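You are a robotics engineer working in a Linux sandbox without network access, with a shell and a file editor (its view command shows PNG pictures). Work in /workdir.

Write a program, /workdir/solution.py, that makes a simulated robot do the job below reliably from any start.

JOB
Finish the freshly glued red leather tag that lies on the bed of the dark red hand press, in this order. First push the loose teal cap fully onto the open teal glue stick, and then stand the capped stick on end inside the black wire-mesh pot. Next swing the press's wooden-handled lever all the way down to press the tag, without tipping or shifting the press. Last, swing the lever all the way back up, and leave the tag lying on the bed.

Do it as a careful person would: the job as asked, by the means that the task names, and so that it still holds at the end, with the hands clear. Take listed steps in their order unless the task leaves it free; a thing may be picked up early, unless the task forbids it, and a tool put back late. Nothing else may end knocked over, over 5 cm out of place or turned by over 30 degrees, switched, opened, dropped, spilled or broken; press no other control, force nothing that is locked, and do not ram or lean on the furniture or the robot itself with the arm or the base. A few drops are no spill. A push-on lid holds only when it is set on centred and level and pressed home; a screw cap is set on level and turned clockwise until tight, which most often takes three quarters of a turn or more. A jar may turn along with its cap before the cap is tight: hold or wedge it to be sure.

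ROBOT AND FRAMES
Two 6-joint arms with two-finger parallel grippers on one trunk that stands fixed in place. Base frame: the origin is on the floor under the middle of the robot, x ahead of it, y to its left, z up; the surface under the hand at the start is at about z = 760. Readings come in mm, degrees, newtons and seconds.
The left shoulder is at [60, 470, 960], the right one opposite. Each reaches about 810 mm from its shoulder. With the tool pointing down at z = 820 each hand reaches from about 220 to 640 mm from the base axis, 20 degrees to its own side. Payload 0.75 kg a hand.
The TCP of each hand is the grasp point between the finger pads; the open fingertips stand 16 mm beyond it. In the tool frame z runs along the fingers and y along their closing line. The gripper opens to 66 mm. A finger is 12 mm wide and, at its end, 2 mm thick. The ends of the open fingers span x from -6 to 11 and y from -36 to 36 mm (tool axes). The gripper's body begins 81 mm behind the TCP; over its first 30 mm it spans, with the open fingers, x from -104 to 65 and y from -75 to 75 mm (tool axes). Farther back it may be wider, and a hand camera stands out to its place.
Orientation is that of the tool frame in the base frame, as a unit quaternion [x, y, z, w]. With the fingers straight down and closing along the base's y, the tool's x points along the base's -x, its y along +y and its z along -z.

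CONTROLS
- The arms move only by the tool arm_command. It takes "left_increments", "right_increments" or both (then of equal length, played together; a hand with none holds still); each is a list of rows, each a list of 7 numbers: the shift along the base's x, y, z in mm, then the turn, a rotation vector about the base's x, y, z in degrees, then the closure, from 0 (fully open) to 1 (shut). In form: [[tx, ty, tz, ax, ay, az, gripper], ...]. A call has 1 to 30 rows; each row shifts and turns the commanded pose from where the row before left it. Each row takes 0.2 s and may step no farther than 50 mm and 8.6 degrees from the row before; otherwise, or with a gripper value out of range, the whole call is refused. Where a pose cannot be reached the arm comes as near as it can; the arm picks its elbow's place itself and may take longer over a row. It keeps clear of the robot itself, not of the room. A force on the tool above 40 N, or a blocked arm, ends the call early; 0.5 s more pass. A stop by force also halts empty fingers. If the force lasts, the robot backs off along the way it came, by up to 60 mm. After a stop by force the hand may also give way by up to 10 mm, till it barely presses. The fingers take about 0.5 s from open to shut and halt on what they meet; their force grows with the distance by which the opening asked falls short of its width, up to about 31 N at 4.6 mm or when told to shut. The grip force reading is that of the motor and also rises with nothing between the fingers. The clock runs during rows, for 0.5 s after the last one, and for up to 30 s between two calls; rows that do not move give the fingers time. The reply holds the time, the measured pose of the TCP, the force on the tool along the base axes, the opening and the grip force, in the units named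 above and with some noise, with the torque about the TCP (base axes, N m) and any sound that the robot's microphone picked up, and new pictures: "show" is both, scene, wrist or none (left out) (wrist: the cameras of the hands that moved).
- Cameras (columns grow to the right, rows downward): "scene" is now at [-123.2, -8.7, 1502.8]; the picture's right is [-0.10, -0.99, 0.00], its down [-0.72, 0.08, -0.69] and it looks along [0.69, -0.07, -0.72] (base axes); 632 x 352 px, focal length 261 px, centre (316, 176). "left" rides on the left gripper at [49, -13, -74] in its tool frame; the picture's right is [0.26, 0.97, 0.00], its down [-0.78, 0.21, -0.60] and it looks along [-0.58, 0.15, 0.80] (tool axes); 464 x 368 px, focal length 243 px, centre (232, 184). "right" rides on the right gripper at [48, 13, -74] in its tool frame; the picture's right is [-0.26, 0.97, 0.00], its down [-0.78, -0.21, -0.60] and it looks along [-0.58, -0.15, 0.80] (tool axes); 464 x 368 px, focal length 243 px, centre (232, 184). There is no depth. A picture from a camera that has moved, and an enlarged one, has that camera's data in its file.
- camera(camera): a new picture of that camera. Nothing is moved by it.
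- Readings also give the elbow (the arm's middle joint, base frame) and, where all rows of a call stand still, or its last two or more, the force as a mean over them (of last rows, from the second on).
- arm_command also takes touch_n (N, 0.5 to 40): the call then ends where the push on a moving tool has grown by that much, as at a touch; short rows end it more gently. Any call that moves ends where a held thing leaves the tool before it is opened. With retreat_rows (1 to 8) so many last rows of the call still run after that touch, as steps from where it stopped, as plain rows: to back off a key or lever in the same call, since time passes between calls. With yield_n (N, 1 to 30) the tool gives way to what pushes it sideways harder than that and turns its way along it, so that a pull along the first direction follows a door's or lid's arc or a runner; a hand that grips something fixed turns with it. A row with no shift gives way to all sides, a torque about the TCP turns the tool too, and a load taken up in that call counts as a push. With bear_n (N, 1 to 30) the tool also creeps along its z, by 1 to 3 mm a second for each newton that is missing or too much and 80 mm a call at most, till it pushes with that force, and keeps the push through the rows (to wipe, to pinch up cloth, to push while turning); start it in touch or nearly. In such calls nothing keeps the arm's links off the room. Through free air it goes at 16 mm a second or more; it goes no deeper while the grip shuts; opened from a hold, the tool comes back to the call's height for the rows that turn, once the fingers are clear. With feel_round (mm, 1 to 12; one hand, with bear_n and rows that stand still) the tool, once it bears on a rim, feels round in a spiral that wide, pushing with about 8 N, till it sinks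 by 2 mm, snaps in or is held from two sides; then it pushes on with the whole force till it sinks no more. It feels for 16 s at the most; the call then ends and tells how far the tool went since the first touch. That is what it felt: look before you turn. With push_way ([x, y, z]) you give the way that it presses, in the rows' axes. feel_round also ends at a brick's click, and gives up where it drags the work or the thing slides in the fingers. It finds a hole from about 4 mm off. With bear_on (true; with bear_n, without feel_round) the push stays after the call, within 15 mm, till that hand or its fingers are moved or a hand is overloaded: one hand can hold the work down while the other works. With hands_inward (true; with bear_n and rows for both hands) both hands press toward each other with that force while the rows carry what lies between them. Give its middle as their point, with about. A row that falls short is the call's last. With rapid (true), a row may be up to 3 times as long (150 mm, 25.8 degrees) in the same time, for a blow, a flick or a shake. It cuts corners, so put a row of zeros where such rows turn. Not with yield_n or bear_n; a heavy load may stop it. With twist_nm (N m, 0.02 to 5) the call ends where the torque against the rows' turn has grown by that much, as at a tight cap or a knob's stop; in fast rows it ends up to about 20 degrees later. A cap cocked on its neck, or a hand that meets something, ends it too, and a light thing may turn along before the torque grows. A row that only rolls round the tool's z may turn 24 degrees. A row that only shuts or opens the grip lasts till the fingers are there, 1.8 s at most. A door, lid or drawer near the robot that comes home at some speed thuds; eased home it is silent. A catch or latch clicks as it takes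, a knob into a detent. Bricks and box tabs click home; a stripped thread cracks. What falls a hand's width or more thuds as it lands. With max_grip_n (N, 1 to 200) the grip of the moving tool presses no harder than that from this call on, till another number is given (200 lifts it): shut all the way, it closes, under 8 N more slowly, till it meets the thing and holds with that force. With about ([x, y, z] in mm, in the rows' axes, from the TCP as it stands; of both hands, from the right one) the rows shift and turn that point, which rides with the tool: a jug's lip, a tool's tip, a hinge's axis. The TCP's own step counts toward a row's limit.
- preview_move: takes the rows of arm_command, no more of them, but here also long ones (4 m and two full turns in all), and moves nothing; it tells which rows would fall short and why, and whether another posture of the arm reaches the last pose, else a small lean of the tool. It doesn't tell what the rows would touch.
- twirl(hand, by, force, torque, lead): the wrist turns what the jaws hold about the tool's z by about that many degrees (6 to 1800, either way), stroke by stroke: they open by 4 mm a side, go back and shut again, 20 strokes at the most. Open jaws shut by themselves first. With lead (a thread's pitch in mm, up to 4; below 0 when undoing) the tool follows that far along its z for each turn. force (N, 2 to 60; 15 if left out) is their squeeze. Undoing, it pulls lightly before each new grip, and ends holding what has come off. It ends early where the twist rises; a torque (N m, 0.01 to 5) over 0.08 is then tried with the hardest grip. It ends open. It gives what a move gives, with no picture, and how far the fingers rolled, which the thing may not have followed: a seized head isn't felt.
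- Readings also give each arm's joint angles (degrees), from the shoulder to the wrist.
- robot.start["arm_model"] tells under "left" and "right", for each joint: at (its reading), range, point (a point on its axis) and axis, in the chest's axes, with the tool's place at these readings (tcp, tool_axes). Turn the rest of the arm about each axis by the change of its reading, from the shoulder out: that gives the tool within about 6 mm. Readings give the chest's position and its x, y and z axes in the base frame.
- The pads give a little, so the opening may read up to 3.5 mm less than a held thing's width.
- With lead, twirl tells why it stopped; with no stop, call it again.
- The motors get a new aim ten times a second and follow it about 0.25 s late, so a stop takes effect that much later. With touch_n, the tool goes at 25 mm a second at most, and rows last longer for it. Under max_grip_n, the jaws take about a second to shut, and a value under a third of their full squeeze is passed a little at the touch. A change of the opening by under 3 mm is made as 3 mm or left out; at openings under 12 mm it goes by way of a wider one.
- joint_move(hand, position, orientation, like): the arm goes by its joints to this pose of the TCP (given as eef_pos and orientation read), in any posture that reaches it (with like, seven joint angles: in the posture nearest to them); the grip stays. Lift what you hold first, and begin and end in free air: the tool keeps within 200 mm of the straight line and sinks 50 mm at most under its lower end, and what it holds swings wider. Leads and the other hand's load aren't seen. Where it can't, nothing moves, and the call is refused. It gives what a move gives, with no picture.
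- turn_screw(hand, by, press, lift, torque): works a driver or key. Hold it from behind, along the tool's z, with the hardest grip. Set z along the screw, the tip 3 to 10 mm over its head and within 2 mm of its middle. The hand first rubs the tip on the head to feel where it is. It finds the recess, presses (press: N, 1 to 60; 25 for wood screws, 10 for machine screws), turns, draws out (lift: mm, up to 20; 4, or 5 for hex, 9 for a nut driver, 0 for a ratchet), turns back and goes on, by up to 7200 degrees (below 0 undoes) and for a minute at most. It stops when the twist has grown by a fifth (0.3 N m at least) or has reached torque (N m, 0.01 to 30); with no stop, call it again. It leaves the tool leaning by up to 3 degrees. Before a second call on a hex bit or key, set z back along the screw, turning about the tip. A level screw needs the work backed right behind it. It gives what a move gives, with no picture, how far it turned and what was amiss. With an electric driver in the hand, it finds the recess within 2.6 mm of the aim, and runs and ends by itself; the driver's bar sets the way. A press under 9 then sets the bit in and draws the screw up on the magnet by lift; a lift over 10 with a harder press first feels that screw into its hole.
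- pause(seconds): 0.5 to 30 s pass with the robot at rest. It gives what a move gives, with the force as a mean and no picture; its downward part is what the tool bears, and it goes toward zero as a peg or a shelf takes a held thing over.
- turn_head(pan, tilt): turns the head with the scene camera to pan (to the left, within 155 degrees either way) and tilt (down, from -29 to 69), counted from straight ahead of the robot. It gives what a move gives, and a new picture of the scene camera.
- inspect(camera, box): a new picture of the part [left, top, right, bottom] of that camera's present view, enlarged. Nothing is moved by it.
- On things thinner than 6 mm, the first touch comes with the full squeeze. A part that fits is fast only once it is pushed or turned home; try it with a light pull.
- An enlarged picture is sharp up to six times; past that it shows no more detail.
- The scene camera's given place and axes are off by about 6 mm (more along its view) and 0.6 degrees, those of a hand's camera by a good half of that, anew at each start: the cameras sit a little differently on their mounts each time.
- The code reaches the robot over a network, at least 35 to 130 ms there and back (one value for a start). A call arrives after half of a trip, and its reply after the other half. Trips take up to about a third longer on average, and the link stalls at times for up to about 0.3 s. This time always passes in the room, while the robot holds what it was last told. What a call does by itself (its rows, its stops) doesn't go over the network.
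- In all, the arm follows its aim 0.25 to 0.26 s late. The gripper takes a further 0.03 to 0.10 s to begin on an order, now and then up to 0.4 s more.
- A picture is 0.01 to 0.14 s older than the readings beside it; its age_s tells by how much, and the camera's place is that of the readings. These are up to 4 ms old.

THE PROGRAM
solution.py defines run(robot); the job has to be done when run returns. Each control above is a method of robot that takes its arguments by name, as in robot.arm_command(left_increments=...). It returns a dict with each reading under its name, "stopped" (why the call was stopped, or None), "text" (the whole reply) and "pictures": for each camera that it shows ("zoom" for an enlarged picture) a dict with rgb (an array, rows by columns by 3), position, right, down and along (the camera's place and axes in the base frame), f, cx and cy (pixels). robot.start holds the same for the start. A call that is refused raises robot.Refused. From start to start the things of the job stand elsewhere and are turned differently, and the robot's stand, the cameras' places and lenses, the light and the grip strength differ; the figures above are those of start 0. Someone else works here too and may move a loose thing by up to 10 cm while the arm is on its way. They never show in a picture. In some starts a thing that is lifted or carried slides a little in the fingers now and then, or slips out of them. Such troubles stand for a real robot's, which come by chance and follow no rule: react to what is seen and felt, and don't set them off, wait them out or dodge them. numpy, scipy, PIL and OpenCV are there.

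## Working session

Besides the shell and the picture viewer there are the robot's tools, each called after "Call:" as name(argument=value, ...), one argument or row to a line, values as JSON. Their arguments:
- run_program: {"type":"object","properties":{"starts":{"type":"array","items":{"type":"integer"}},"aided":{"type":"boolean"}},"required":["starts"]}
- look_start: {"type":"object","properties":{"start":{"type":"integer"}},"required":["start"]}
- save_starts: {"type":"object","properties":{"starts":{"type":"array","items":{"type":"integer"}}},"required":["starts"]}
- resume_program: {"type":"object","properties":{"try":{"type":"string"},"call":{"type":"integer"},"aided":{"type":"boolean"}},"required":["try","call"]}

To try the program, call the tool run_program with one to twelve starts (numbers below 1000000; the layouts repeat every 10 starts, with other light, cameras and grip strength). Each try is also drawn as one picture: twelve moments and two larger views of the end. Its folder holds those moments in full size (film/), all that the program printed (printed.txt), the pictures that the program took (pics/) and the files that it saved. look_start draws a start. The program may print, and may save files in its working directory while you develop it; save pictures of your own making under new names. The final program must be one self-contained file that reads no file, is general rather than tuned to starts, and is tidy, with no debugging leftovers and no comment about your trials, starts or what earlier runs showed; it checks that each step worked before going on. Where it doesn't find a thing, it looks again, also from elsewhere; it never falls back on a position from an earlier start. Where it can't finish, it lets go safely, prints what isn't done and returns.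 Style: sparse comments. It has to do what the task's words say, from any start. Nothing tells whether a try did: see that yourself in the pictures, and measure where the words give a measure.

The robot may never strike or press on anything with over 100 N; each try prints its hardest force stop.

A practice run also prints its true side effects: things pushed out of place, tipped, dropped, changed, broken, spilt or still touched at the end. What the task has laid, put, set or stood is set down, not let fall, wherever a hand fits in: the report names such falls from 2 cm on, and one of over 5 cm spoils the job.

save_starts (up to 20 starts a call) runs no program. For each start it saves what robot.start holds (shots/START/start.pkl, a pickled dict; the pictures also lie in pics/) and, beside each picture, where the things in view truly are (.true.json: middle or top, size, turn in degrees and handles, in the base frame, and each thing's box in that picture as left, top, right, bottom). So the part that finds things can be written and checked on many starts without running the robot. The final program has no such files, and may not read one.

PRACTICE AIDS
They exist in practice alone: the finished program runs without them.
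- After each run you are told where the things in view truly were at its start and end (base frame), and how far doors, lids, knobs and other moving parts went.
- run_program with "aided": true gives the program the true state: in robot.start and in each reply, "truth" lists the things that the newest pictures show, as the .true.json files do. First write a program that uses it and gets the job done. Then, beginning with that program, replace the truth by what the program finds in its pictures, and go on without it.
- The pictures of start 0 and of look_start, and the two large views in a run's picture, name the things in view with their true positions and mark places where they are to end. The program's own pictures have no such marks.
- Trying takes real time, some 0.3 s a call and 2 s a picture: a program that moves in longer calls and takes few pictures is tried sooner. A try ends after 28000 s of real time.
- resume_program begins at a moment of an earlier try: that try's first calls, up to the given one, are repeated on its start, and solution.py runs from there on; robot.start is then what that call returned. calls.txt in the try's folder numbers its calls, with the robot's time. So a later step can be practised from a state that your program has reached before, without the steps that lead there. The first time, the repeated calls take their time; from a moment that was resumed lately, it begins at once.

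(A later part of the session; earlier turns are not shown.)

```bash
cd /workdir && cat src/a_base.py src/b_see.py
```

```text
"""Cap the glue stick, stand it in the mesh pot, then work the press lever down and up."""
import cv2
import numpy as np
from scipy.optimize import least_squares
from scipy.spatial.transform import Rotation

UP = np.array([0.0, 0.0, 1.0])
TABLE = 760.0
JOINTS = [0, 1, 3, 4, 5, 6]
DEAD_BAND = np.radians([0.12, 1.0, 0.35, 0.3, 0.3, 0.4])
REACH = 592.0
OPENING = 66.0
TIP = np.array([3.6, 0.0, 16.0])
MOUNT = np.array([48.3, 12.6, -73.7])
FINGER = np.array([[14.7, 47.5, -15.0], [8.7, 32.8, 16.0], [-1.4, 32.75, 16.0], [-17.2, 36.9, -30.0]])
FINGER_HULLS = [np.array([[9.5, 0, 17], [9.5, 2, 17], [-1.4, 0, 17], [19, 0, -30], [19, 21, -30], [-22, 0, -45], [-22, 30, -45]]),
                np.array([[20, 3, -30], [20, 22, -30], [26, 4, -38], [26, 30, -38], [26, 36, -50], [-22, 4, -50], [-22, 36, -50]])]

RADIUS = 10.0
CAP_HEIGHT = 20.4
LABEL = (13.3, 57.1)
STICK_HEIGHT = 74.0
SEAT = 59.2
POT_RADIUS, POT_HEIGHT, POT_FLOOR = 40.0, 98.0, 4.0

PIVOT = np.array([0.0, 0.0, 50.0])
LEVER_UP = 48.0
HANDLE = ((133.0, 23.0), (190.0, 32.0))
HANDLE_RADIUS = 12.2
GROOVE = np.array([8.7, 0.0, 16.0])
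GROOVE_GAP = 14.0
PUSH = (158.0, 37.5)


class Trouble(Exception):
    """A step did not work out."""


def note(*args):
    pass


# ---------------------------------------------------------------- geometry

def unit(v):
    return v / np.maximum(np.linalg.norm(v, axis=-1, keepdims=True), 1e-12)


def norm(v):
    return float(np.linalg.norm(v))


def turn(vector):
    return Rotation.from_rotvec(vector).as_matrix()


def turn_of(matrix):
    return Rotation.from_matrix(matrix).as_rotvec()


def angle(a, b):
    return float(np.degrees(np.arccos(np.clip(unit(a) @ unit(b), -1, 1))))


def swing(a, b):
    """The shortest turn that takes direction a to direction b."""
    return turn(unit(np.cross(a, b)) * np.radians(angle(a, b)))


def level(heading):
    return np.array([np.cos(np.radians(heading)), np.sin(np.radians(heading)), 0.0])


def heading_of(v):
    return float(np.degrees(np.arctan2(v[1], v[0])))


def between(heading, other):
    return (heading - other + 180) % 360 - 180


def attitude(heading, tilt):
    """Tool frame with the fingers pointing down, leaning by tilt toward heading."""
    return turn(UP * np.radians(heading)) @ turn([0, -np.radians(tilt), 0]) @ np.diag([-1.0, 1.0, -1.0])


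# ---------------------------------------------------------------- pictures

class View:
    """A picture with its camera."""

    def __init__(self, picture):
        self.rgb = picture['rgb']
        self.at = np.array(picture['position'], float)
        self.axes = np.array([picture['right'], picture['down'], picture['along']], float).T
        self.f = float(picture['f'])
        self.centre = np.array([picture['cx'], picture['cy']], float)
        self.size = np.array(self.rgb.shape[1::-1])
        self.cache = {}
        self.hidden = np.zeros(self.rgb.shape[:2], np.uint8)

    def project(self, points):
        c = (points - self.at) @ self.axes
        return self.centre + self.f * c[..., :2] / np.maximum(c[..., 2:], 1.0)

    def ray(self, pixels):
        u = (np.asarray(pixels, float) - self.centre) / self.f
        return unit(np.concatenate([u, np.ones(u.shape[:-1] + (1,))], -1) @ self.axes.T)

    def on_level(self, pixels, z):
        d = self.ray(pixels)
        return self.at + d * (z - self.at[2]) / np.minimum(d[..., 2:], -1e-3)

    def scale(self, point):
        return self.f / max((point - self.at) @ self.axes[:, 2], 1.0)

    def inside(self, pixels, margin=3):
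        return np.all((pixels > margin) & (pixels < self.size - margin), -1)

    def hide(self, points):
        """Leave out what lies behind the hull of these points."""
        pixels = np.clip(self.project(points), -8000, 8000).astype(np.int32)
        cv2.fillConvexPoly(self.hidden, cv2.convexHull(pixels), 1)

    def visible(self, pixels):
        u = np.clip(pixels, 0, self.size - 1).astype(int)
        return self.inside(pixels) & (self.hidden[u[..., 1], u[..., 0]] == 0)

    def channel(self, name):
        if name not in self.cache:
            r, g, b = np.moveaxis(self.rgb.astype(np.float32), -1, 0)
            self.cache[name] = {'teal': lambda: (g + b) / 2 - r,
                                'tint': lambda: cv2.GaussianBlur((g + b) / 2 - r, (0, 0), 2),
                                'pale': lambda: r.copy(),
                                'shade': lambda: g.copy(),
                                'light': lambda: g.copy(),
                                'red': lambda: 70 * np.log((r + 15) / (g + 15)),
                                'wood': lambda: 100 * np.log((g + 15) / (b + 15)),
                                'dark': lambda: -80 * np.log(r + g + b + 40)}[name]()
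        return self.cache[name]

    def sample(self, name, pixels):
        u = (pixels - 0.5).astype(np.float32)
        flat = u.reshape(-1, u.shape[-2], 2)
        values = cv2.remap(self.channel(name), flat[..., 0], flat[..., 1], cv2.INTER_LINEAR,
                           borderMode=cv2.BORDER_REPLICATE)
        return values.reshape(u.shape[:-1])

    def edges(self, name, pixels, normals, reach):
        """Along each normal, the place and height of the channel's steepest fall."""
        steps = np.arange(-reach - 1, reach + 1.01, 0.5)
        along = normals[:, ::-1] * [-1, 1]
        line = pixels[:, None] + steps[:, None] * normals[:, None]
        profile = np.mean([self.sample(name, line + k * along[:, None]) for k in range(-2, 3)], 0)
        fall = cv2.GaussianBlur(profile[:, :-4] - profile[:, 4:], (7, 1), 1.2)
        if name == 'shade':
            fall = np.abs(fall) * 3
        i = np.clip(fall.argmax(1), 1, fall.shape[1] - 2)
        a, b, c = (fall[np.arange(len(i)), i + k] for k in (-1, 0, 1))
        shift = steps[2 + i] + 0.5 * np.clip(0.5 * (a - c) / np.minimum(a - 2 * b + c, -1e-6), -1, 1)
        return pixels + shift[:, None] * normals, b * self.visible(pixels)


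def fit_outline(view, outline, start, reaches, prior):
    """Fit outline(x) -> (pixels, normals, channels) to the picture's edges.

    Returns x and, for each outline point, whether an edge lies on it."""
    x = np.array(start, float)
    for reach in reaches:
        pixels, normals, names = outline(x)
        found, height = np.zeros_like(pixels), np.zeros(len(pixels))
        for name in set(names):
            k = names == name
            found[k], height[k] = view.edges(name, pixels[k], normals[k], reach)
        seen = height > 6

        def misfit(step):
            return np.r_[seen * np.sum((outline(x + step)[0] - found) * normals, 1), prior(x + step)]

        result = least_squares(misfit, np.zeros(len(x)), loss='cauchy', f_scale=max(reach / 6, 0.4), max_nfev=15)
        x = x + result.x
    return x, seen & (np.abs(result.fun[:len(seen)]) < 1.2)


def round_outline(view, parts, base, axis):
    """Outline points of a turned body.

    A part is (kind, radius, height, extent, count, channel, middle): both 'side' lines from height to
    extent, or that share of the 'near' or 'far' arc at height; an 'end' is whichever arc is in outline."""
    to_camera = view.at - base
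    above = to_camera @ axis
    e1 = to_camera - above * axis
    distance = norm(e1)
    e1 = unit(e1)
    e2 = np.cross(axis, e1)
    rows, names = [], []
    for kind, r, h, extent, n, name, middle in parts:
        limb = np.arccos(min(r / max(distance, 1e-6), 0.999))
        if kind == 'end':
            kind = 'far' if (above - h) * (h - middle) > 0 else 'near'
        if kind == 'side':
            heights, around = np.tile(np.linspace(h, extent, n // 2), 2), np.repeat([limb, -limb], n // 2)
        elif kind == 'near':
            heights, around = np.full(n, h), np.linspace(-extent, extent, n) * limb
        else:
            heights, around = np.full(n, h), np.pi + np.linspace(-extent, extent, n) * (np.pi - limb)
        rows.append(np.c_[np.full(n, r), heights, around, np.full(n, kind == 'side'), np.full(n, (kind == 'near') * np.sign(h - middle))])
        names += [name] * n
    r, h, around, side, up = np.vstack(rows).T[:, :, None]
    radial = np.cos(around) * e1 + np.sin(around) * e2
    points = base + h * axis + r * radial
    tangents = side * axis + (1 - side) * np.cross(axis, radial)
    pixels = view.project(points)
    normals = unit(view.project(points + 0.05 * tangents) - pixels)[:, ::-1] * [1, -1]
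    outward = view.project(points + np.where(up, up * axis, radial)) - pixels
    normals *= np.sign(np.sum(normals * outward, 1))[:, None]
    return pixels, normals, np.array(names)


class Body:
    """The pose of a turned body: the middle of its foot and its axis."""

    def __init__(self, base, axis, score=0.0):
        self.base, self.axis, self.score = np.array(base, float), unit(np.array(axis, float)), score
        self.shares = []

    def point(self, height):
        return self.base + height * self.axis

    def upright(self):
        return angle(self.axis, UP) < 12

    def reversed(self, height):
        return Body(self.point(height), -self.axis, self.score)

    def hull(self, radius, height):
        e = unit(np.cross(self.axis, [0.31, 0.83, 0.47]))
        ring = radius * turn(np.outer(np.arange(16) * np.pi / 8, self.axis)) @ e
        return np.vstack([self.base + ring, self.point(height) + ring])

    def moved(self, x, pivot):
        e = unit(np.cross(self.axis, [0.31, 0.83, 0.47]))
        axis = unit(self.axis + (x[3] * e + x[4] * np.cross(self.axis, e)) / 50)
        return Body(self.point(pivot) + x[:3] - pivot * axis, axis)


def merits(view, outline, ways, shifts, across):
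    """How well outline(shift) lies on the picture's edges, for each of the shifts along the ways."""
    pixels, normals, names = outline(np.zeros(3))
    trials = pixels + np.tensordot(shifts, [outline(way)[0] - pixels for way in ways], 1)
    total = np.zeros(len(shifts))
    for name in set(names) - {'shade'}:
        at, step = trials[:, names == name], across * normals[names == name]
        total += (np.clip(view.sample(name, at - step) - view.sample(name, at + step), -15, 25) * view.visible(at)).sum(1)
    return total / len(pixels)


def search(view, outline, middle, span):
    """The shift of up to span mm that lays the outline best on edges."""
    step = max(span / 12, 0.8)
    ticks = np.arange(-span, span + 0.01, step)
    ways = np.array([*view.axes.T[:2], unit(middle - view.at)])
    shifts = np.stack(np.meshgrid(ticks, ticks, span * np.linspace(-1, 1, 7)), -1).reshape(-1, 3)
    merit = merits(view, outline, ways, shifts, max(1.2 * step * view.scale(middle), 1.5))
    return shifts[(merit - np.abs(shifts).sum(1) / (10 * span)).argmax()] @ ways


def scan(view, outline, places):
    """The best place on the table round each of the places, with its merit."""
    ticks = np.arange(-30, 30.1, 3.0)
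    shifts = np.stack(np.meshgrid(ticks, ticks), -1).reshape(-1, 2)
    for place in places:
        merit = merits(view, lambda shift: outline(place + shift), np.eye(3)[:2], shifts, max(3 * view.scale(place), 1.5))
        yield merit.max(), place + np.r_[shifts[merit.argmax()], 0]


def table_places(view):
    places = np.array([[x, y, TABLE] for x in range(220, 840, 60) for y in range(-600, 601, 60)])
    return places[view.inside(view.project(places), -10)]


def share(hit, visible):
    return float(hit.sum() / max(visible.sum(), 0.3 * len(hit)))


def fit_body(view, parts, guess, span, hold_axis=0.02, hold_place=0.0):
    """Fit a turned body that lies within span mm of the guess."""
    pivot = parts[0][6]
    scale = view.scale(guess.point(pivot))

    def outline(x):
        body = guess.moved(np.r_[x, 0, 0], pivot)
        return round_outline(view, parts, body.base, body.axis)

    x = np.r_[search(view, outline, guess.point(pivot), span), 0, 0]
    for reaches, hold in (((max(2 * scale, 4), max(scale, 3)), max(hold_axis, 0.5)), ((3, 2), hold_axis)):
        x, hit = fit_outline(view, outline, x, reaches, lambda x: np.r_[x[:3] * hold_place, x[3:] * hold])
    body = guess.moved(x, pivot)
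    visible = view.visible(outline(x)[0])
    body.score = share(hit, visible)
    cuts = np.cumsum([part[4] for part in parts])[:-1]
    body.shares = [share(*part) for part in zip(np.split(hit, cuts), np.split(visible, cuts))]
    note('fit', view, outline(x)[0][visible], hit[visible])
    return body


def fit_freely(view, parts, guess, span, most=7):
    """Like fit_body; while the fit is poor, guesses that lean to and from the camera by up to most are tried too."""
    best = fit_body(view, parts, guess, span)
    across, middle = unit(np.cross(guess.axis, view.at - guess.base)), parts[0][6]
    for lean in (3.5, -3.5, 7, -7, 14, -14, 22, -22):
        if best.score < 0.8 and abs(lean) <= most:
            axis = turn(across * np.radians(lean)) @ guess.axis
            best = max(best, fit_body(view, parts, Body(guess.point(middle) - middle * axis, axis), span), key=lambda b: b.score)
    return best


# ---------------------------------------------------------------- the things

class Shape:
    """A teal thing: its height, the height to grip it at, its edges, and the bounds of its teal patch."""

    def __init__(self, name, height, grip, parts, teal):
        self.name, self.height, self.grip, self.parts, self.teal = name, height, grip, parts, teal
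        heights = [part[2] for part in teal]
        self.middle = (min(heights) + max(heights)) / 2


def seated(parts):
    return [(kind, r, h + SEAT, extent + SEAT * (kind == 'side'), n, name, 35) for kind, r, h, extent, n, name, _ in parts]


SHELL = [('side', RADIUS, 1.5, CAP_HEIGHT - 2.5, 24, 'teal', 10), ('end', 9.4, CAP_HEIGHT, 0.7, 18, 'teal', 10),
         ('end', RADIUS, 0, 0.9, 18, 'teal', 10)]
CROWN = [('near', 9.35, CAP_HEIGHT, 0.9, 18, 'shade', 10)]
BAND = [('side', RADIUS, LABEL[0] + 1.5, LABEL[1] - 3, 40, 'teal', 35),
        ('near', RADIUS, LABEL[0], 0.85, 14, 'teal', 35), ('near', RADIUS, LABEL[1], 0.85, 14, 'teal', 35)]
KNOB = [('end', 9.5, 0.3, 0.8, 8, 'pale', 35)]
GLUE = [('side', 7.5, 69, 72, 6, 'pale', 60), ('end', 6.5, 73.6, 0.6, 10, 'pale', 60)]
POT = [('side', 39, 12, 86, 20, 'dark', 50), ('far', POT_RADIUS, 97, 1.0, 40, 'dark', 97), ('near', 39.5, 1, 0.9, 16, 'dark', 50)]

CAP = Shape('cap', CAP_HEIGHT, 6.5, SHELL + CROWN, SHELL)
OPEN = Shape('open stick', STICK_HEIGHT, 50.0, BAND + KNOB + GLUE,
             [('side', RADIUS, 15, 45, 8, 'teal', 35), BAND[1], ('near', RADIUS, LABEL[1], 0.65, 6, 'teal', 35)])
CAPPED = Shape('capped stick', SEAT + CAP_HEIGHT, 72.0, BAND + KNOB + seated(SHELL[:2] + CROWN), BAND[:2] + seated(SHELL[:2]))
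SHAPES = (CAP, OPEN, CAPPED)
WAYS = np.array([level(a)[:2] for a in range(0, 360, 15)])


def grip_point(shape, body):
    return body.point(shape.grip) if body.upright() else body.point(max(shape.grip, 10)) - 3 * UP


def teal_blobs(view, scale):
    """Outlines of the teal patches that could be the cap or the stick, at about this many pixels a mm."""
    grey = np.median(view.rgb[::4, ::4].reshape(-1, 3), 0) + 1.0
    balanced = cv2.GaussianBlur(view.rgb, (0, 0), 0.8) * np.clip(grey[1] / grey, 0.8, 1.25)
    r, g, b = np.moveaxis(balanced, -1, 0)
    mask = (g - r > 0.24 * g) & (g - r > 10) & (b - r > 0.45 * (g - r)) & (b - r < 1.3 * (g - r)) & (view.hidden == 0)
    mask = mask.astype(np.uint8)
    for operation, radius in ((cv2.MORPH_CLOSE, 2.0), (cv2.MORPH_OPEN, 1.3)):
        size = 2 * int(radius * scale + 0.5) + 1
        mask = cv2.morphologyEx(mask, operation, cv2.getStructuringElement(cv2.MORPH_ELLIPSE, (size, size)))
    contours, _ = cv2.findContours(mask, cv2.RETR_EXTERNAL, cv2.CHAIN_APPROX_NONE)
    return [c[:, 0] + 0.5 for c in contours if 90 < cv2.contourArea(c) / scale ** 2 < 4000 and view.inside(c[:, 0], 1).all()]


def blob_middle(blob):
    return (blob.min(0) + blob.max(0)) / 2


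def blob_misfit(view, shape, body, blob):
    """By how many mm the body's teal outline and the patch differ in each direction."""
    pixels = round_outline(view, shape.teal, body.base, body.axis)[0]
    return ((pixels @ WAYS.T).max(0) - (blob @ WAYS.T).max(0) - 0.5) / view.scale(body.point(shape.middle))


def fit_blob(view, shape, blob, guess):
    """Bring a body's outline round a patch; gives the body and the mean misfit."""
    middle = view.at + view.ray(blob_middle(blob)) * norm(guess.point(shape.middle) - view.at)
    guess = Body(middle - shape.middle * guess.axis, guess.axis)
    result = least_squares(lambda x: np.r_[blob_misfit(view, shape, guess.moved(x, shape.middle), blob), x[3:] * 0.3, x[:3] * 0.01],
                           np.zeros(5), loss='soft_l1', f_scale=0.5, max_nfev=15)
    return guess.moved(result.x, shape.middle), float(np.abs(result.fun[:len(WAYS)]).mean())


def postures(view, shape, blob):
    """The ways in which the shape, standing or lying on the table, would give this patch."""
    found = []
    for axis in [UP] + [level(a) for a in range(0, 360, 10)]:
        z = TABLE + (shape.middle if axis is UP else RADIUS)
        middle = view.on_level(blob_middle(blob), z)
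        pixels = round_outline(view, shape.teal, middle - shape.middle * axis, axis)[0]
        body = Body(2 * middle - view.on_level(blob_middle(pixels), z) - shape.middle * axis, axis)
        found.append((float(np.abs(blob_misfit(view, shape, body, blob)).mean()), body))
    lying = min(found[1:], key=lambda f: f[0])
    turned = min((f for f in found[1:] if f[1].axis @ lying[1].axis < -0.8), key=lambda f: f[0])
    return [f for f in (found[0], lying, turned) if f[0] < 2.5]


def identify(view, blob):
    """The merit, shape and pose of the thing on the table that best explains a patch."""
    options = [(0.0, None, None)]
    for shape in SHAPES:
        for misfit, guess in postures(view, shape, blob):
            body = fit_body(view, shape.parts, guess, 3, 1.0, 0.2)
            body.base, body.axis = guess.base, UP if guess.upright() else unit(body.axis * [1, 1, 0])
            options.append((body.score - misfit / 8 + 0.1 * body.axis[2], shape, body))
    note('identify', [(shape.name, round(float(merit), 2), int(body.axis[2])) for merit, shape, body in options[1:]])
    return max(options, key=lambda option: option[0])


def teal_things(view, enlarge):
    """What each likely teal patch within the arms' reach is, judged from an enlarged picture of it."""
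    found = []
    for blob in teal_blobs(view, view.scale(view.on_level(view.centre, TABLE))):
        place = view.on_level(blob_middle(blob), TABLE + 25)
        if place[0] < 720 and abs(place[1]) < 520 and any(postures(view, shape, blob) for shape in SHAPES):
            close = enlarge(place, 60)
            blobs = teal_blobs(close, close.scale(place))
            if blobs:
                found.append(identify(close, min(blobs, key=lambda blob: norm(blob_middle(blob) - close.project(place)))))
    return found


def likeliest(things, *shapes):
    """The shape and pose of the best find of one of these shapes."""
    finds = [thing for thing in things if thing[1] in shapes and thing[0] > 0.6]
    return max(finds, key=lambda thing: thing[0], default=(0, None, None))[1:]


def hollow(view, cap):
    """Whether the cap's end at its crown's place is in fact the open one: a crown is smooth in colour."""
    face = np.array([cap.hull(radius, CAP_HEIGHT)[16:] for radius in np.linspace(1, 7.3, 12)])
    tints = view.sample('tint', view.project(face)).ravel()
    places = np.c_[face.reshape(-1, 3) - cap.base, np.ones(len(tints))]
    rough = np.std(tints - places @ np.linalg.lstsq(places, tints, rcond=1e-6)[0]) / (abs(tints.mean()) + 8)
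    note('face', float(100 * rough), angle(view.at - cap.point(CAP_HEIGHT), cap.axis))
    return rough > 0.025


def find_pot(view):
    _, base = max(scan(view, lambda base: round_outline(view, POT, base, UP), table_places(view)), key=lambda f: f[0])
    pot = fit_body(view, POT, Body(base, UP), 4, 3.0, 0.2)
    note('pot', pot.base, np.array(pot.shares))
    return Body(view.on_level(view.project(pot.point(50)), TABLE + 50) - 50 * UP, UP) if pot.score > 0.6 else None


def stick_in(view, pot):
    """The capped stick as a find if it stands in the pot, whose rim and mesh break its teal patch up."""
    _, base = next(scan(view, lambda base: round_outline(view, CAPPED.parts, base, pot.axis), [pot.point(POT_FLOOR)]))
    stick = fit_body(view, CAPPED.parts, Body(base, pot.axis), 3, 0.5, 0.2)
    note('in pot', stick.base, stick.score, np.array(stick.shares))
    return [(1.0, CAPPED, Body(stick.base, UP))] if stick.score > 0.48 and stick.upright() else []


class Press:
    """The press's frame (on the table under the pivot, x from the handle to the pivot) and its lever's rise."""

    def __init__(self, origin, axes, rise=LEVER_UP):
        self.origin, self.axes, self.rise = np.array(origin, float), axes, rise
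        self.score = self.tag = self.handle = 0.0

    def point(self, local):
        return self.origin + np.asarray(local, float) @ self.axes.T

    def on_lever(self, out, up, rise=None):
        return self.point(PIVOT + turn([0, np.radians(self.rise if rise is None else rise), 0]) @ [-out, 0, up])

    def moved(self, x):
        middle = np.array([-60, 0, 40.0])
        axes = self.axes @ turn(x[3:6] / 100)
        return Press(self.point(middle + x[:3]) - axes @ middle, axes, self.rise + x[6] / 3)


# Edges of the press's left half: start, end, outward, half height, rounding, count, channel. The tag's comes first.
PRESS_EDGES = [((-86, 18, 31), (-28, 18, 31), (0, -1, 0), -1, 0, 6, 'light'),
               ((-85, 42.1, 28.5), (-19, 42.1, 28.5), (0, 1, 0), 1.5, 0, 12, 'light'),
               ((-88, 22, 28.5), (-88, 39, 28.5), (-1, 0, 0), 1.5, 0, 6, 'light'),
               ((-15.6, 27, 28.5), (-15.6, 39, 28.5), (1, 0, 0), 1.5, 0, 5, 'light'),
               ((-182, 41, 7.2), (-105, 41, 7.2), (0, 1, 0), 2.2, 5, 12, 'red'),
               ((-185, 4, 7.2), (-185, 39, 7.2), (-1, 0, 0), 2.2, 5, 5, 'red'),
               ((19, 32, 7.2), (19, 40, 7.2), (1, 0, 0), 2.2, 5, 3, 'red'),
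               ((-171, 28.3, 14.5), (-153, 28.3, 14.5), (0, 1, 0), 0, 0, 4, 'wood'),
               ((-173.2, 3, 14.5), (-173.2, 25, 14.5), (-1, 0, 0), 0, 0, 4, 'wood'),
               ((-150.5, 3, 14.5), (-150.5, 25, 14.5), (1, 0, 0), 0, 0, 4, 'wood')]
TAG_POINTS, DOME_POINTS = 12, 16


def press_outline(view, press):
    points, planes, names = [], [], []

    def add(start, end, outward, half, rounding, count, name):
        plane = unit(np.cross(end - start, start - view.at))
        plane *= np.sign(plane @ outward)
        points.append(np.linspace(start, end, count) + rounding * plane + half * np.sign(plane[2]) * UP)
        planes.append(np.tile(plane, (count, 1)))
        names.extend([name] * count)

    for start, end, outward, *rest in PRESS_EDGES:
        for mirror in np.array([[1, 1, 1], [1, -1, 1]]):
            add(press.point(start * mirror), press.point(end * mirror), press.axes @ (outward * mirror), *rest)
    foot, tip = (press.on_lever(*place) for place in HANDLE)
    axis, sight = unit(tip - foot), tip - view.at
    across = unit(np.cross(axis, sight))
    for k in (1, -1):
        add(foot + 5 * axis, tip - 3 * axis, k * across, 0, HANDLE_RADIUS, 10, 'wood')
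    around = np.radians(np.linspace(-85, 85, DOME_POINTS))[:, None]
    plane = unit(np.cos(around) * unit(np.cross(sight, across)) + np.sin(around) * across - HANDLE_RADIUS * sight / (sight @ sight))
    dome = plane @ (HANDLE_RADIUS ** 2 * np.eye(3) + (8 ** 2 - HANDLE_RADIUS ** 2) * np.outer(axis, axis))
    points.append(tip + dome / np.sqrt(np.sum(dome * plane, 1))[:, None])
    planes.append(plane)
    names.extend(['wood'] * DOME_POINTS)
    return view.project(np.vstack(points)), unit((np.vstack(planes) @ view.axes)[:, :2]), np.array(names)


def fit_press(view, guess, span, hold_lever=100.0, hold_level=0.05):
    def outline(x):
        return press_outline(view, guess.moved(np.r_[x, 0, 0, 0, 0]))

    middle = guess.point([-60, 0, 40])
    shift = search(view, lambda shift: outline(shift @ guess.axes), middle, span)
    hold = np.array([0.02, 0.02, 0.02, hold_level, hold_level, 0.05, hold_lever])
    x, hit = fit_outline(view, outline, np.r_[shift @ guess.axes, 0, 0, 0, 0], (14, 8, 5, 3, 2), lambda x: x * hold)
    press = guess.moved(x)
    visible = view.visible(outline(x)[0])
    press.score, press.tag, press.handle = share(hit, visible), hit[:TAG_POINTS].mean(), hit[-DOME_POINTS:].mean()
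    note('fit', view, outline(x)[0][visible], hit[visible])
    note('press', press.origin, np.degrees(turn_of(press.axes)), press.rise, press.score, press.tag, press.handle)
    return press


def search_press(view):
    size = int(50 * view.scale(view.on_level(view.centre, TABLE)))
    redness = cv2.blur(np.clip(view.channel('red'), 0, 50), (size, size))
    places = table_places(view)
    u = np.clip(view.project(places), 0, view.size - 1).astype(int)
    places = places[np.argsort(-redness[u[:, 1], u[:, 0]])[:8]]
    options = []
    for yaw in range(-180, 180, 10):
        axes = turn(UP * np.radians(yaw))
        for merit, middle in scan(view, lambda middle: press_outline(view, Press(middle + 100 * axes[:, 0], axes)), places):
            options.append((merit, Press(middle + 100 * axes[:, 0], axes)))
    return max(options, key=lambda option: option[0])[1]


def find_press(view, last):
    press = last and fit_press(view, last, 6, 0.3, 1.0)
    if not press or press.score < 0.7:
        press = fit_press(view, search_press(view), 6, 0.3, 1.0)
    press.origin = view.on_level(view.project(press.origin), TABLE)
    press.axes = swing(press.axes[:, 2], UP) @ press.axes
    return press if press.score > 0.55 else None
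```

```bash
cd /workdir && cat src/c_arm.py src/d_plan.py
```

```text
# ---------------------------------------------------------------- arms

def finger_outline(view, place):
    pixels, normals = [], []
    for corners in (FINGER, FINGER * [1, -1, 1]):
        u = view.project((corners - place[:3] - view.at) @ turn(place[3:] / 100) + view.at)
        for i, share in enumerate((np.linspace(0.05, 0.95, 14), np.linspace(0.2, 0.8, 5), np.linspace(0.05, 0.95, 14))):
            normal = unit(u[i + 1] - u[i])[::-1] * [1, -1]
            pixels.append(u[i] + share[:, None] * (u[i + 1] - u[i]))
            normals.append(np.tile(normal * np.sign(normal @ (u[i] - u.mean(0))), (len(share), 1)))
    pixels = np.vstack(pixels)
    return pixels, np.vstack(normals), np.array(['dark'] * len(pixels))


class Arm:
    def __init__(self, robot, side):
        self.robot, self.side = robot, side
        self.sign = 1 if side == 'left' else -1
        model = robot.start['arm_model'][side]
        chest = np.array(robot.start['chest position'])
        self.rest = np.radians(np.array(model['at'])[JOINTS])
        self.points = np.array(model['point'])[JOINTS] + chest
        self.axes = unit(np.array(model['axis'])[JOINTS])
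        self.rest_p = np.array(model['tcp']) + chest
        self.rest_r = Rotation.from_matrix(np.array(model['tool_axes']).T).as_matrix()
        self.limits = np.radians(np.array(model['range'])[JOINTS])
        self.shoulder = self.points[1]
        self.closure = 0.0
        self.sounds = []
        self.holding = self.held = None
        self.twist = np.eye(3)
        self.camera_shift, self.camera_turn = np.zeros(3), np.eye(3)
        self.read(robot.start)
        self.rebase()
        self.lens = robot.start['pictures'][side]
        view = View(self.lens)
        self.mount_p, self.mount_r = self.r.T @ (view.at - self.p), self.r.T @ view.axes
        self.calibrated = False

    def read(self, reply):
        self.reply = reply
        if reply.get('heard'):
            self.sounds += reply['heard'].replace(',', ' ').split()
        self.p = np.array(reply[self.side + '_eef_pos'])
        self.r = Rotation.from_quat(reply[self.side + '_orientation']).as_matrix() @ self.twist
        self.q = np.radians(np.array(reply[self.side + '_joint angles'])[JOINTS])
        self.gap = reply[self.side + '_finger_gap']
        self.force = np.array(reply.get(self.side + '_mean force', reply[self.side + '_wrist_force']))
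        return reply

    def rebase(self):
        self.aim_p, self.aim_r, self.bias = self.p.copy(), self.r.copy(), np.zeros(6)

    def anchor(self):
        """Command the pose that the tool is at."""
        position, orientation, like = (self.reply[self.side + key] for key in ('_eef_pos', '_orientation', '_joint angles'))
        self.rebase()
        self.read(self.robot.joint_move(hand=self.side, position=position, orientation=orientation, like=like))

    def forward(self, q):
        r, t, points, axes = np.eye(3), np.zeros(3), [], []
        for point, axis, step in zip(self.points, self.axes, turn(self.axes * (q - self.rest)[:, None])):
            points.append(r @ point + t)
            axes.append(r @ axis)
            t = t + r @ (point - step @ point)
            r = r @ step
        p = r @ self.rest_p + t
        return p, r @ self.rest_r @ self.twist, np.vstack([np.cross(axes, p - np.array(points)).T, np.array(axes).T])

    def inverse(self, p, r, near=None):
        q = np.array(self.q if near is None else near)
        weight = np.array([1, 1, 1, 200, 200, 200])
        for _ in range(30):
            p1, r1, jacobian = self.forward(q)
            jacobian = jacobian * weight[:, None]
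            error = np.r_[p - p1, turn_of(r @ r1.T)] * weight
            step = np.linalg.solve(jacobian.T @ jacobian + 25 * np.eye(6), jacobian.T @ error)
            q += step * min(1.0, 0.3 / max(np.abs(step).max(), 1e-9))
            if np.abs(step).max() < 1e-6:
                break
        return q

    def bearing(self, point):
        return heading_of(point - self.shoulder)

    def wrist(self, p, r):
        return p - 200 * r @ self.twist[2]

    def stretch(self, p, r):
        return norm(self.wrist(p, r) - self.shoulder)

    def tip(self):
        return self.p + self.r @ TIP

    def play(self, poses, rest=0, may_stop=False, **options):
        """Command the poses, one a row, and learn where the joints rest against their command."""
        before = self.inverse(self.p, self.r)
        rows, p, r = [], self.aim_p, self.aim_r
        trail, aim = before + self.bias, before
        for p1, r1 in poses:
            p1 = p1 - max(self.stretch(p1, r1) - REACH - 6, 0) * unit(self.wrist(p1, r1) - self.shoulder)
            rows.append([float(v) for v in (*(p1 - p), *np.degrees(turn_of(r1 @ r.T)), self.closure)])
            p, r = p1, r1
            aim = self.inverse(p, r, aim)
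            trail = np.clip(trail, aim - DEAD_BAND, aim + DEAD_BAND)
        rows += [[0.0] * 6 + [self.closure]] * rest
        for i in range(0, len(rows), 30):
            self.read(self.robot.arm_command(**{self.side + '_increments': rows[i:i + 30]}, **options))
            if self.reply['stopped']:
                note('stopped', self.reply['stopped'])
                self.rebase()
                if may_stop:
                    return False
                raise Trouble(f'the {self.side} arm was stopped')
        self.aim_p, self.aim_r = p, r
        if poses and (norm(p - self.p) > 60 or norm(turn_of(r @ self.r.T)) > 0.2):
            self.anchor()
            raise Trouble(f'the {self.side} arm fell short')
        if poses:
            self.bias = trail - self.inverse(self.p, self.r)
        return True

    def line(self, p, r, step, start=None):
        p0, r0 = start or (self.aim_p, self.aim_r)
        twist = turn_of(r @ r0.T)
        n = int(max(norm(p - p0) / step, np.degrees(norm(twist)) / 6)) + 1
        return [(p0 + (p - p0) * k / n, turn(twist * k / n) @ r0) for k in range(1, n + 1)]

    def move(self, p, r=None, step=25, **options):
        return self.play(self.line(np.array(p, float), self.aim_r if r is None else r, step), **options)

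    def steer(self, p, r, step=8, **options):
        """Move so that the joints, which trail by their friction, come to rest at this pose."""
        now = self.inverse(self.p, self.r)
        return self.shift_joints(now, self.inverse(p, r) - now, step, **options)

    def shift_joints(self, now, need, step=8, **options):
        lead = self.bias + np.sign(need) * np.minimum(DEAD_BAND, 0.6 * DEAD_BAND + 0.5 * np.abs(need))
        n = int(norm(self.forward(now + need)[0] - self.p) / step) + 1
        poses = [(self.aim_p, self.aim_r)]
        for k in range(0 if n > 1 else 1, n + 1):
            poses += self.line(*self.forward(now + lead + need * k / n)[:2], 25, poses[-1])
        return self.play(poses[1:], **options)

    def trace(self, poses, start, bias, **options):
        """Lead the joints by their friction along the poses, so that the tool passes through them."""
        q, rows = self.inverse(*start), [(self.aim_p, self.aim_r)]
        for pose in poses:
            last, q = q, self.inverse(*pose, q)
            lead = bias + DEAD_BAND * np.clip(10 * (q - last) / norm(q - last), -1, 1)
            rows += self.line(*self.forward(q + lead)[:2], 25, rows[-1])
        return self.play(rows[1:], **options)

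    def settle(self, p, r, within=1.0, tries=8, point=TIP, step=8):
        """Bring a point of the tool to its place at this pose, by the arm's readings."""
        goal = p + r @ point
        for attempt in range(tries):
            miss = goal - self.p - self.r @ point
            now = self.inverse(self.p, self.r)
            jacobian = self.forward(now)[2]
            at_point = jacobian[:3] + np.cross(jacobian[3:].T, self.r @ point).T
            need = self.inverse(p, r) - now
            if np.degrees(norm(turn_of(r @ self.r.T))) < 0.8 or attempt >= 3:
                if norm(miss) < within:
                    return True
                need[3:] = 0
                need[:3] = np.linalg.solve(at_point[:, :3], miss)
            need[np.abs(need) * np.maximum(np.linalg.norm(at_point, axis=0), 100) < 0.35 * within] = 0
            self.shift_joints(now, need, step)
            note('settle', np.degrees(need), np.degrees(self.inverse(self.p, self.r) - now), np.degrees(self.bias), goal - self.p - self.r @ point)
        return norm(goal - self.p - self.r @ point) < within

    def lower(self, depth):
        """Go down in short steps till the tool stays behind, then stop pushing; tells whether it did."""
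        start, r, bias = self.p, self.r, self.bias
        need = self.inverse(start - depth * UP, r) - self.inverse(start, r)
        lead = bias + DEAD_BAND * np.clip(need / np.radians(0.4), -1, 1)
        gone = []
        for asked in np.arange(4, depth + 24, 4):
            self.move(*self.forward(self.inverse(start - asked * UP, r) + lead)[:2])
            gone.append(start[2] - self.p[2])
            note('advance', float(asked), gone[-1], self.force[2])
            if len(gone) > 4 and gone[-1] - gone[-4] < 2.5:
                self.bias = bias
                self.shift_joints(self.inverse(self.p, self.r), np.zeros(6))
                return True
        return False

    def push_in(self, force):
        """Feel round for a seat below, push down onto it, and take the load off again."""
        if self.play([], rest=3, may_stop=True, bear_n=force, feel_round=2.5, push_way=[0, 0, -1]):
            self.anchor()

    def grip(self, gap, **options):
        self.closure = float(np.clip(1 - gap / OPENING, 0, 1))
        self.play([], rest=2, **options)

    def place(self, view, p, r):
        """Give a picture the hand camera's place at this pose of the tool, and leave the fingers out of it."""
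        view.at, view.axes = p + r @ (self.mount_p + self.camera_shift), r @ self.camera_turn @ self.mount_r
        for hull in FINGER_HULLS:
            for k in (1, -1):
                view.hide(p + ((hull + [0, self.gap / 2 + 0.5, 0]) * [1, k, 1]) @ r.T)
        return view

    def foresee(self, p, r):
        return self.place(View(self.lens), p, r)

    def view_of(self, picture):
        view = View(picture)
        r = Rotation.from_matrix(view.axes @ self.mount_r.T).as_matrix()
        self.p, self.r = view.at - r @ self.mount_p, r @ self.twist
        return self.place(view, self.p, self.r)

    def look(self):
        return self.view_of(self.robot.camera(camera=self.side)['pictures'][self.side])

    def zoom(self, points, margin):
        """An enlarged picture of the place of these points, with a margin in mm."""
        box = frame(self.foresee(self.p, self.r), points, margin)
        return self.view_of(self.robot.inspect(camera=self.side, box=box)['pictures']['zoom'])

    def in_hand(self, body):
        return Body(self.r.T @ (body.base - self.p), self.r.T @ body.axis, body.score)

    def in_room(self, body):
        return Body(self.r @ body.base + self.p, self.r @ body.axis, body.score)

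    def correct(self, rotation):
        """The tool is truly turned by this much from where it is read."""
        change = self.r.T @ rotation @ self.r
        self.twist, self.r, self.aim_r = (Rotation.from_matrix(r @ change).as_matrix() for r in (self.twist, self.r, self.aim_r))
        note('twist', np.degrees(turn_of(self.twist)))

    def level_by(self, body):
        """Correct the tool's attitude by a thing seen standing; gives that thing's corrected pose."""
        if not body.upright():
            return body
        relative = self.in_hand(body)
        self.correct(swing(body.axis, UP))
        return self.in_room(relative)

    def past_load(self, view):
        if self.holding:
            view.hide(self.in_room(self.held).hull(RADIUS + 1.5, self.holding.height))
        return view

    def calibrate(self):
        """Find where the hand's camera sits from the outline of the open fingers."""
        view = self.look()
        view.hidden[:] = 0
        view.at, view.axes = MOUNT * [1, -self.sign, 1], self.r.T @ view.axes
        span = np.arange(-10.5, 10.6, 1.5)
        shifts = np.stack(np.meshgrid(span, span, span), -1).reshape(-1, 3)
        pixels, normals, _ = finger_outline(view, np.zeros(6))
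        slopes = [finger_outline(view, np.eye(6)[i])[0] - pixels for i in range(3)]
        trial = pixels + np.tensordot(shifts, slopes, 1)
        contrast = view.sample('dark', trial - 3 * normals) - view.sample('dark', trial + 3 * normals)
        best = shifts[np.clip(contrast, -15, 30).mean(1).argmax()]
        x, hit = fit_outline(view, lambda x: finger_outline(view, x), np.r_[best, 0, 0, 0], (6, 4, 2),
                             lambda x: x[3:] * 0.6)
        note('mount', x, hit.mean())
        self.calibrated = hit.mean() >= 0.7
        if self.calibrated:
            self.camera_shift, self.camera_turn = view.at + x[:3] - self.mount_p, turn(x[3:] / 100)


def frame(view, points, margin):
    """A box of the picture's shape round the points."""
    points = np.atleast_2d(points)
    pixels = view.project(points)
    half = (pixels.max(0) - pixels.min(0)) / 2 + margin * view.scale(points.mean(0))
    half = view.size / 2 * np.clip((half / (view.size / 2)).max(), 1 / 6, 1)
    middle = np.clip((pixels.max(0) + pixels.min(0)) / 2, half, view.size - half)
    return [int(round(v)) for v in (*(middle - half), *(middle + half))]


# ---------------------------------------------------------------- ways for the arms

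def cylinder_distance(points, body, radius, height):
    along = (points - body.base) @ body.axis
    out = np.linalg.norm(points - body.base - along[:, None] * body.axis, axis=1) - radius
    over = np.abs(along - height / 2) - height / 2
    return np.hypot(np.maximum(out, 0), np.maximum(over, 0)) + np.minimum(np.maximum(out, over), 0)


def press_cylinders(press):
    pivot = press.point(PIVOT)
    return [(Body(pivot, press.on_lever(198, 30) - pivot), 17, 202),
            (Body(press.point([0, -26, 45]), press.axes[:, 1]), 22, 52),
            *((Body(press.point([-90, y, 12]), press.axes[:, 0]), 21, 114) for y in (-27, 27)),
            *((Body(press.point([-190, y, 0]), press.axes[:, 0]), 17, 100) for y in (-31, 0, 31))]


def elbow_of(arm, wrist):
    way = unit(wrist - arm.shoulder)
    half = min(norm(wrist - arm.shoulder) / 2, 302)
    return arm.shoulder + half * way + np.sqrt(303 ** 2 - half ** 2) * unit(UP - way[2] * way)


def clearance(arm, p, r, gap, obstacles):
    """The least distance from hand, forearm and load to the obstacles, which are cylinders."""
    spheres = [(x, k * (gap / 2 + y), z, size) for k in (1, -1)
               for x, y, z, size in ((3.6, 2, 11, 6), (1, 6, -8, 12), (0, 10, -33, 19), (0, 12, -60, 25))]
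    spheres += [(0, y, -92, 24) for y in (-55, -27, 0, 27, 55)]
    spheres += [(-80, 0, -110, 32), (-40, 0, -110, 22), (55, -13 * arm.sign, -85, 15), (0, 0, -135, 35), (0, 0, -175, 38)]
    if arm.holding:
        spheres += [(*arm.held.point(height), 13) for height in np.arange(9, arm.holding.height, 16)]
    spheres = np.array(spheres, float)
    wrist = arm.wrist(p, r)
    forearm = np.linspace(wrist, elbow_of(arm, wrist), 8)
    points = np.vstack([p + spheres[:, :3] @ r.T, forearm])
    sizes = np.r_[spheres[:, 3], 42, 48, [30] * 6]
    return min(((cylinder_distance(points, *obstacle) - sizes).min() for obstacle in obstacles), default=100.0)


def pose_cost(arm, p, r, gap, obstacles):
    """Penalties for a stretched arm, a straight or doubled wrist and a near obstacle."""
    wrist = arm.wrist(p, r)
    forearm = unit(wrist - elbow_of(arm, wrist))
    pitch = np.degrees(np.arcsin(forearm[2]) - np.arctan2(r[2, 2], r[:, 2] @ level(arm.bearing(wrist))))
    stretch, bend = arm.stretch(p, r), angle(forearm, r[:, 2])
    return (0.3 * max(stretch - 565, 0) + 5 * max(stretch - REACH, 0) + 3 * max(16 - bend, bend - 112, 0)
            + max(-pitch, 0) + 3 * max(25 - clearance(arm, p, r, gap, obstacles), 0))


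def best_heading(arm, tilt, tips, gap, obstacles):
    options = []
    for aside in (0, 10, -10, 20, -20, 30, -30, 45, -45, 60, -60, 80, -80):
        heading = arm.bearing(tips[0]) + aside
        r = attitude(heading, tilt)
        options.append((0.2 * abs(aside) + max(pose_cost(arm, tip - r @ TIP, r, gap, obstacles) for tip in tips), heading))
    return min(options)


def choose_hold(arms, places, obstacles):
    """The arm, and the tilt of its hand, that best serve all the places, and a heading for each."""
    options = []
    for arm in arms:
        for tilt in (4, 12, 18, 24, 30, 35, 40, 46):
            found = [best_heading(arm, tilt, tips, gap, obstacles) for tips, gap in places]
            options.append((abs(tilt - 12) + 0.4 * max(tilt - 35, 0) ** 2 + sum(cost for cost, _ in found), arm, tilt, [heading for _, heading in found]))
    return min(options, key=lambda option: option[0])


def slanted_hold(arm, ways, spot, backs, obstacles):
    """The best of the ways (heading, tilt, penalty) to point the fingers at a spot from these distances."""
    def cost(way):
        heading, tilt, penalty = way
        r = attitude(heading, tilt)
        aside = abs(between(heading, arm.bearing(spot)))
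        poses = max(pose_cost(arm, spot - r @ (TIP + [0, 0, back]), r, 34, obstacles) for back in backs)
        return poses + penalty + 0.1 * aside + 5 * max(aside - 115, 0)

    best = min(ways, key=cost)
    note('slanted', np.array(best[:2]), [int(cost(way)) for way in ways])
    if cost(best) - best[2] > 95:
        raise Trouble('there is no room for the hand')
    return best[:2]


def upright_tilt(held):
    """The hand's tilt at which what it holds is upright."""
    return float(np.degrees(np.arctan2(-held.axis[0], -held.axis[2])))


def setting_tilt(shape, held):
    """The tilt at which the hand clears the table and its load comes to stand, or else to lie."""
    low, high, slack = (-38, 50, 27) if shape is CAP else (-54, 72, 6)
    tilt = upright_tilt(held)
    if not low - slack < tilt < high + slack:
        tilt -= 90 * np.sign(tilt)
    return float(np.clip(tilt, low, high))


def route(arm, p, r, obstacles):
    """Poses from the commanded one to this one, over or round the obstacles."""
    start = (arm.aim_p, arm.aim_r)
    gap = max(arm.gap, OPENING * (1 - arm.closure))

    def within_reach(p, r):
        return p - max(arm.stretch(p, r) - REACH, 0) * level(arm.bearing(p)) * 1.1, r

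    def room(pose):
        return clearance(arm, *pose, gap, obstacles)

    if room((p, r)) < 0:
        raise Trouble('there is no room for the hand')
    enough = min(30, room(start) - 1, room((p, r)) - 1)
    options = []
    for back in (0, 80, 160):
        for rise in (None, 0, 30, 60, 100, 150, 200):
            vias = [] if rise is None else [
                within_reach(np.r_[a[0] - back * (a[0] > 220 + back), a[1], max(p[2], start[0][2]) + rise], b) for a, b in (start, (p, r))]
            poses = [start]
            for via in vias + [(p, r)]:
                poses += arm.line(*via, 22, poses[-1])
            options.append((min(map(room, poses)), poses[1:]))
            if options[-1][0] >= enough:
                note('route', back, rise, float(options[-1][0]))
                return poses[1:]
    least, poses = max(options, key=lambda option: option[0])
    note('route tight', float(least))
    if least < min(enough, 8):
        raise Trouble('no clear way for the arm')
    return poses
```

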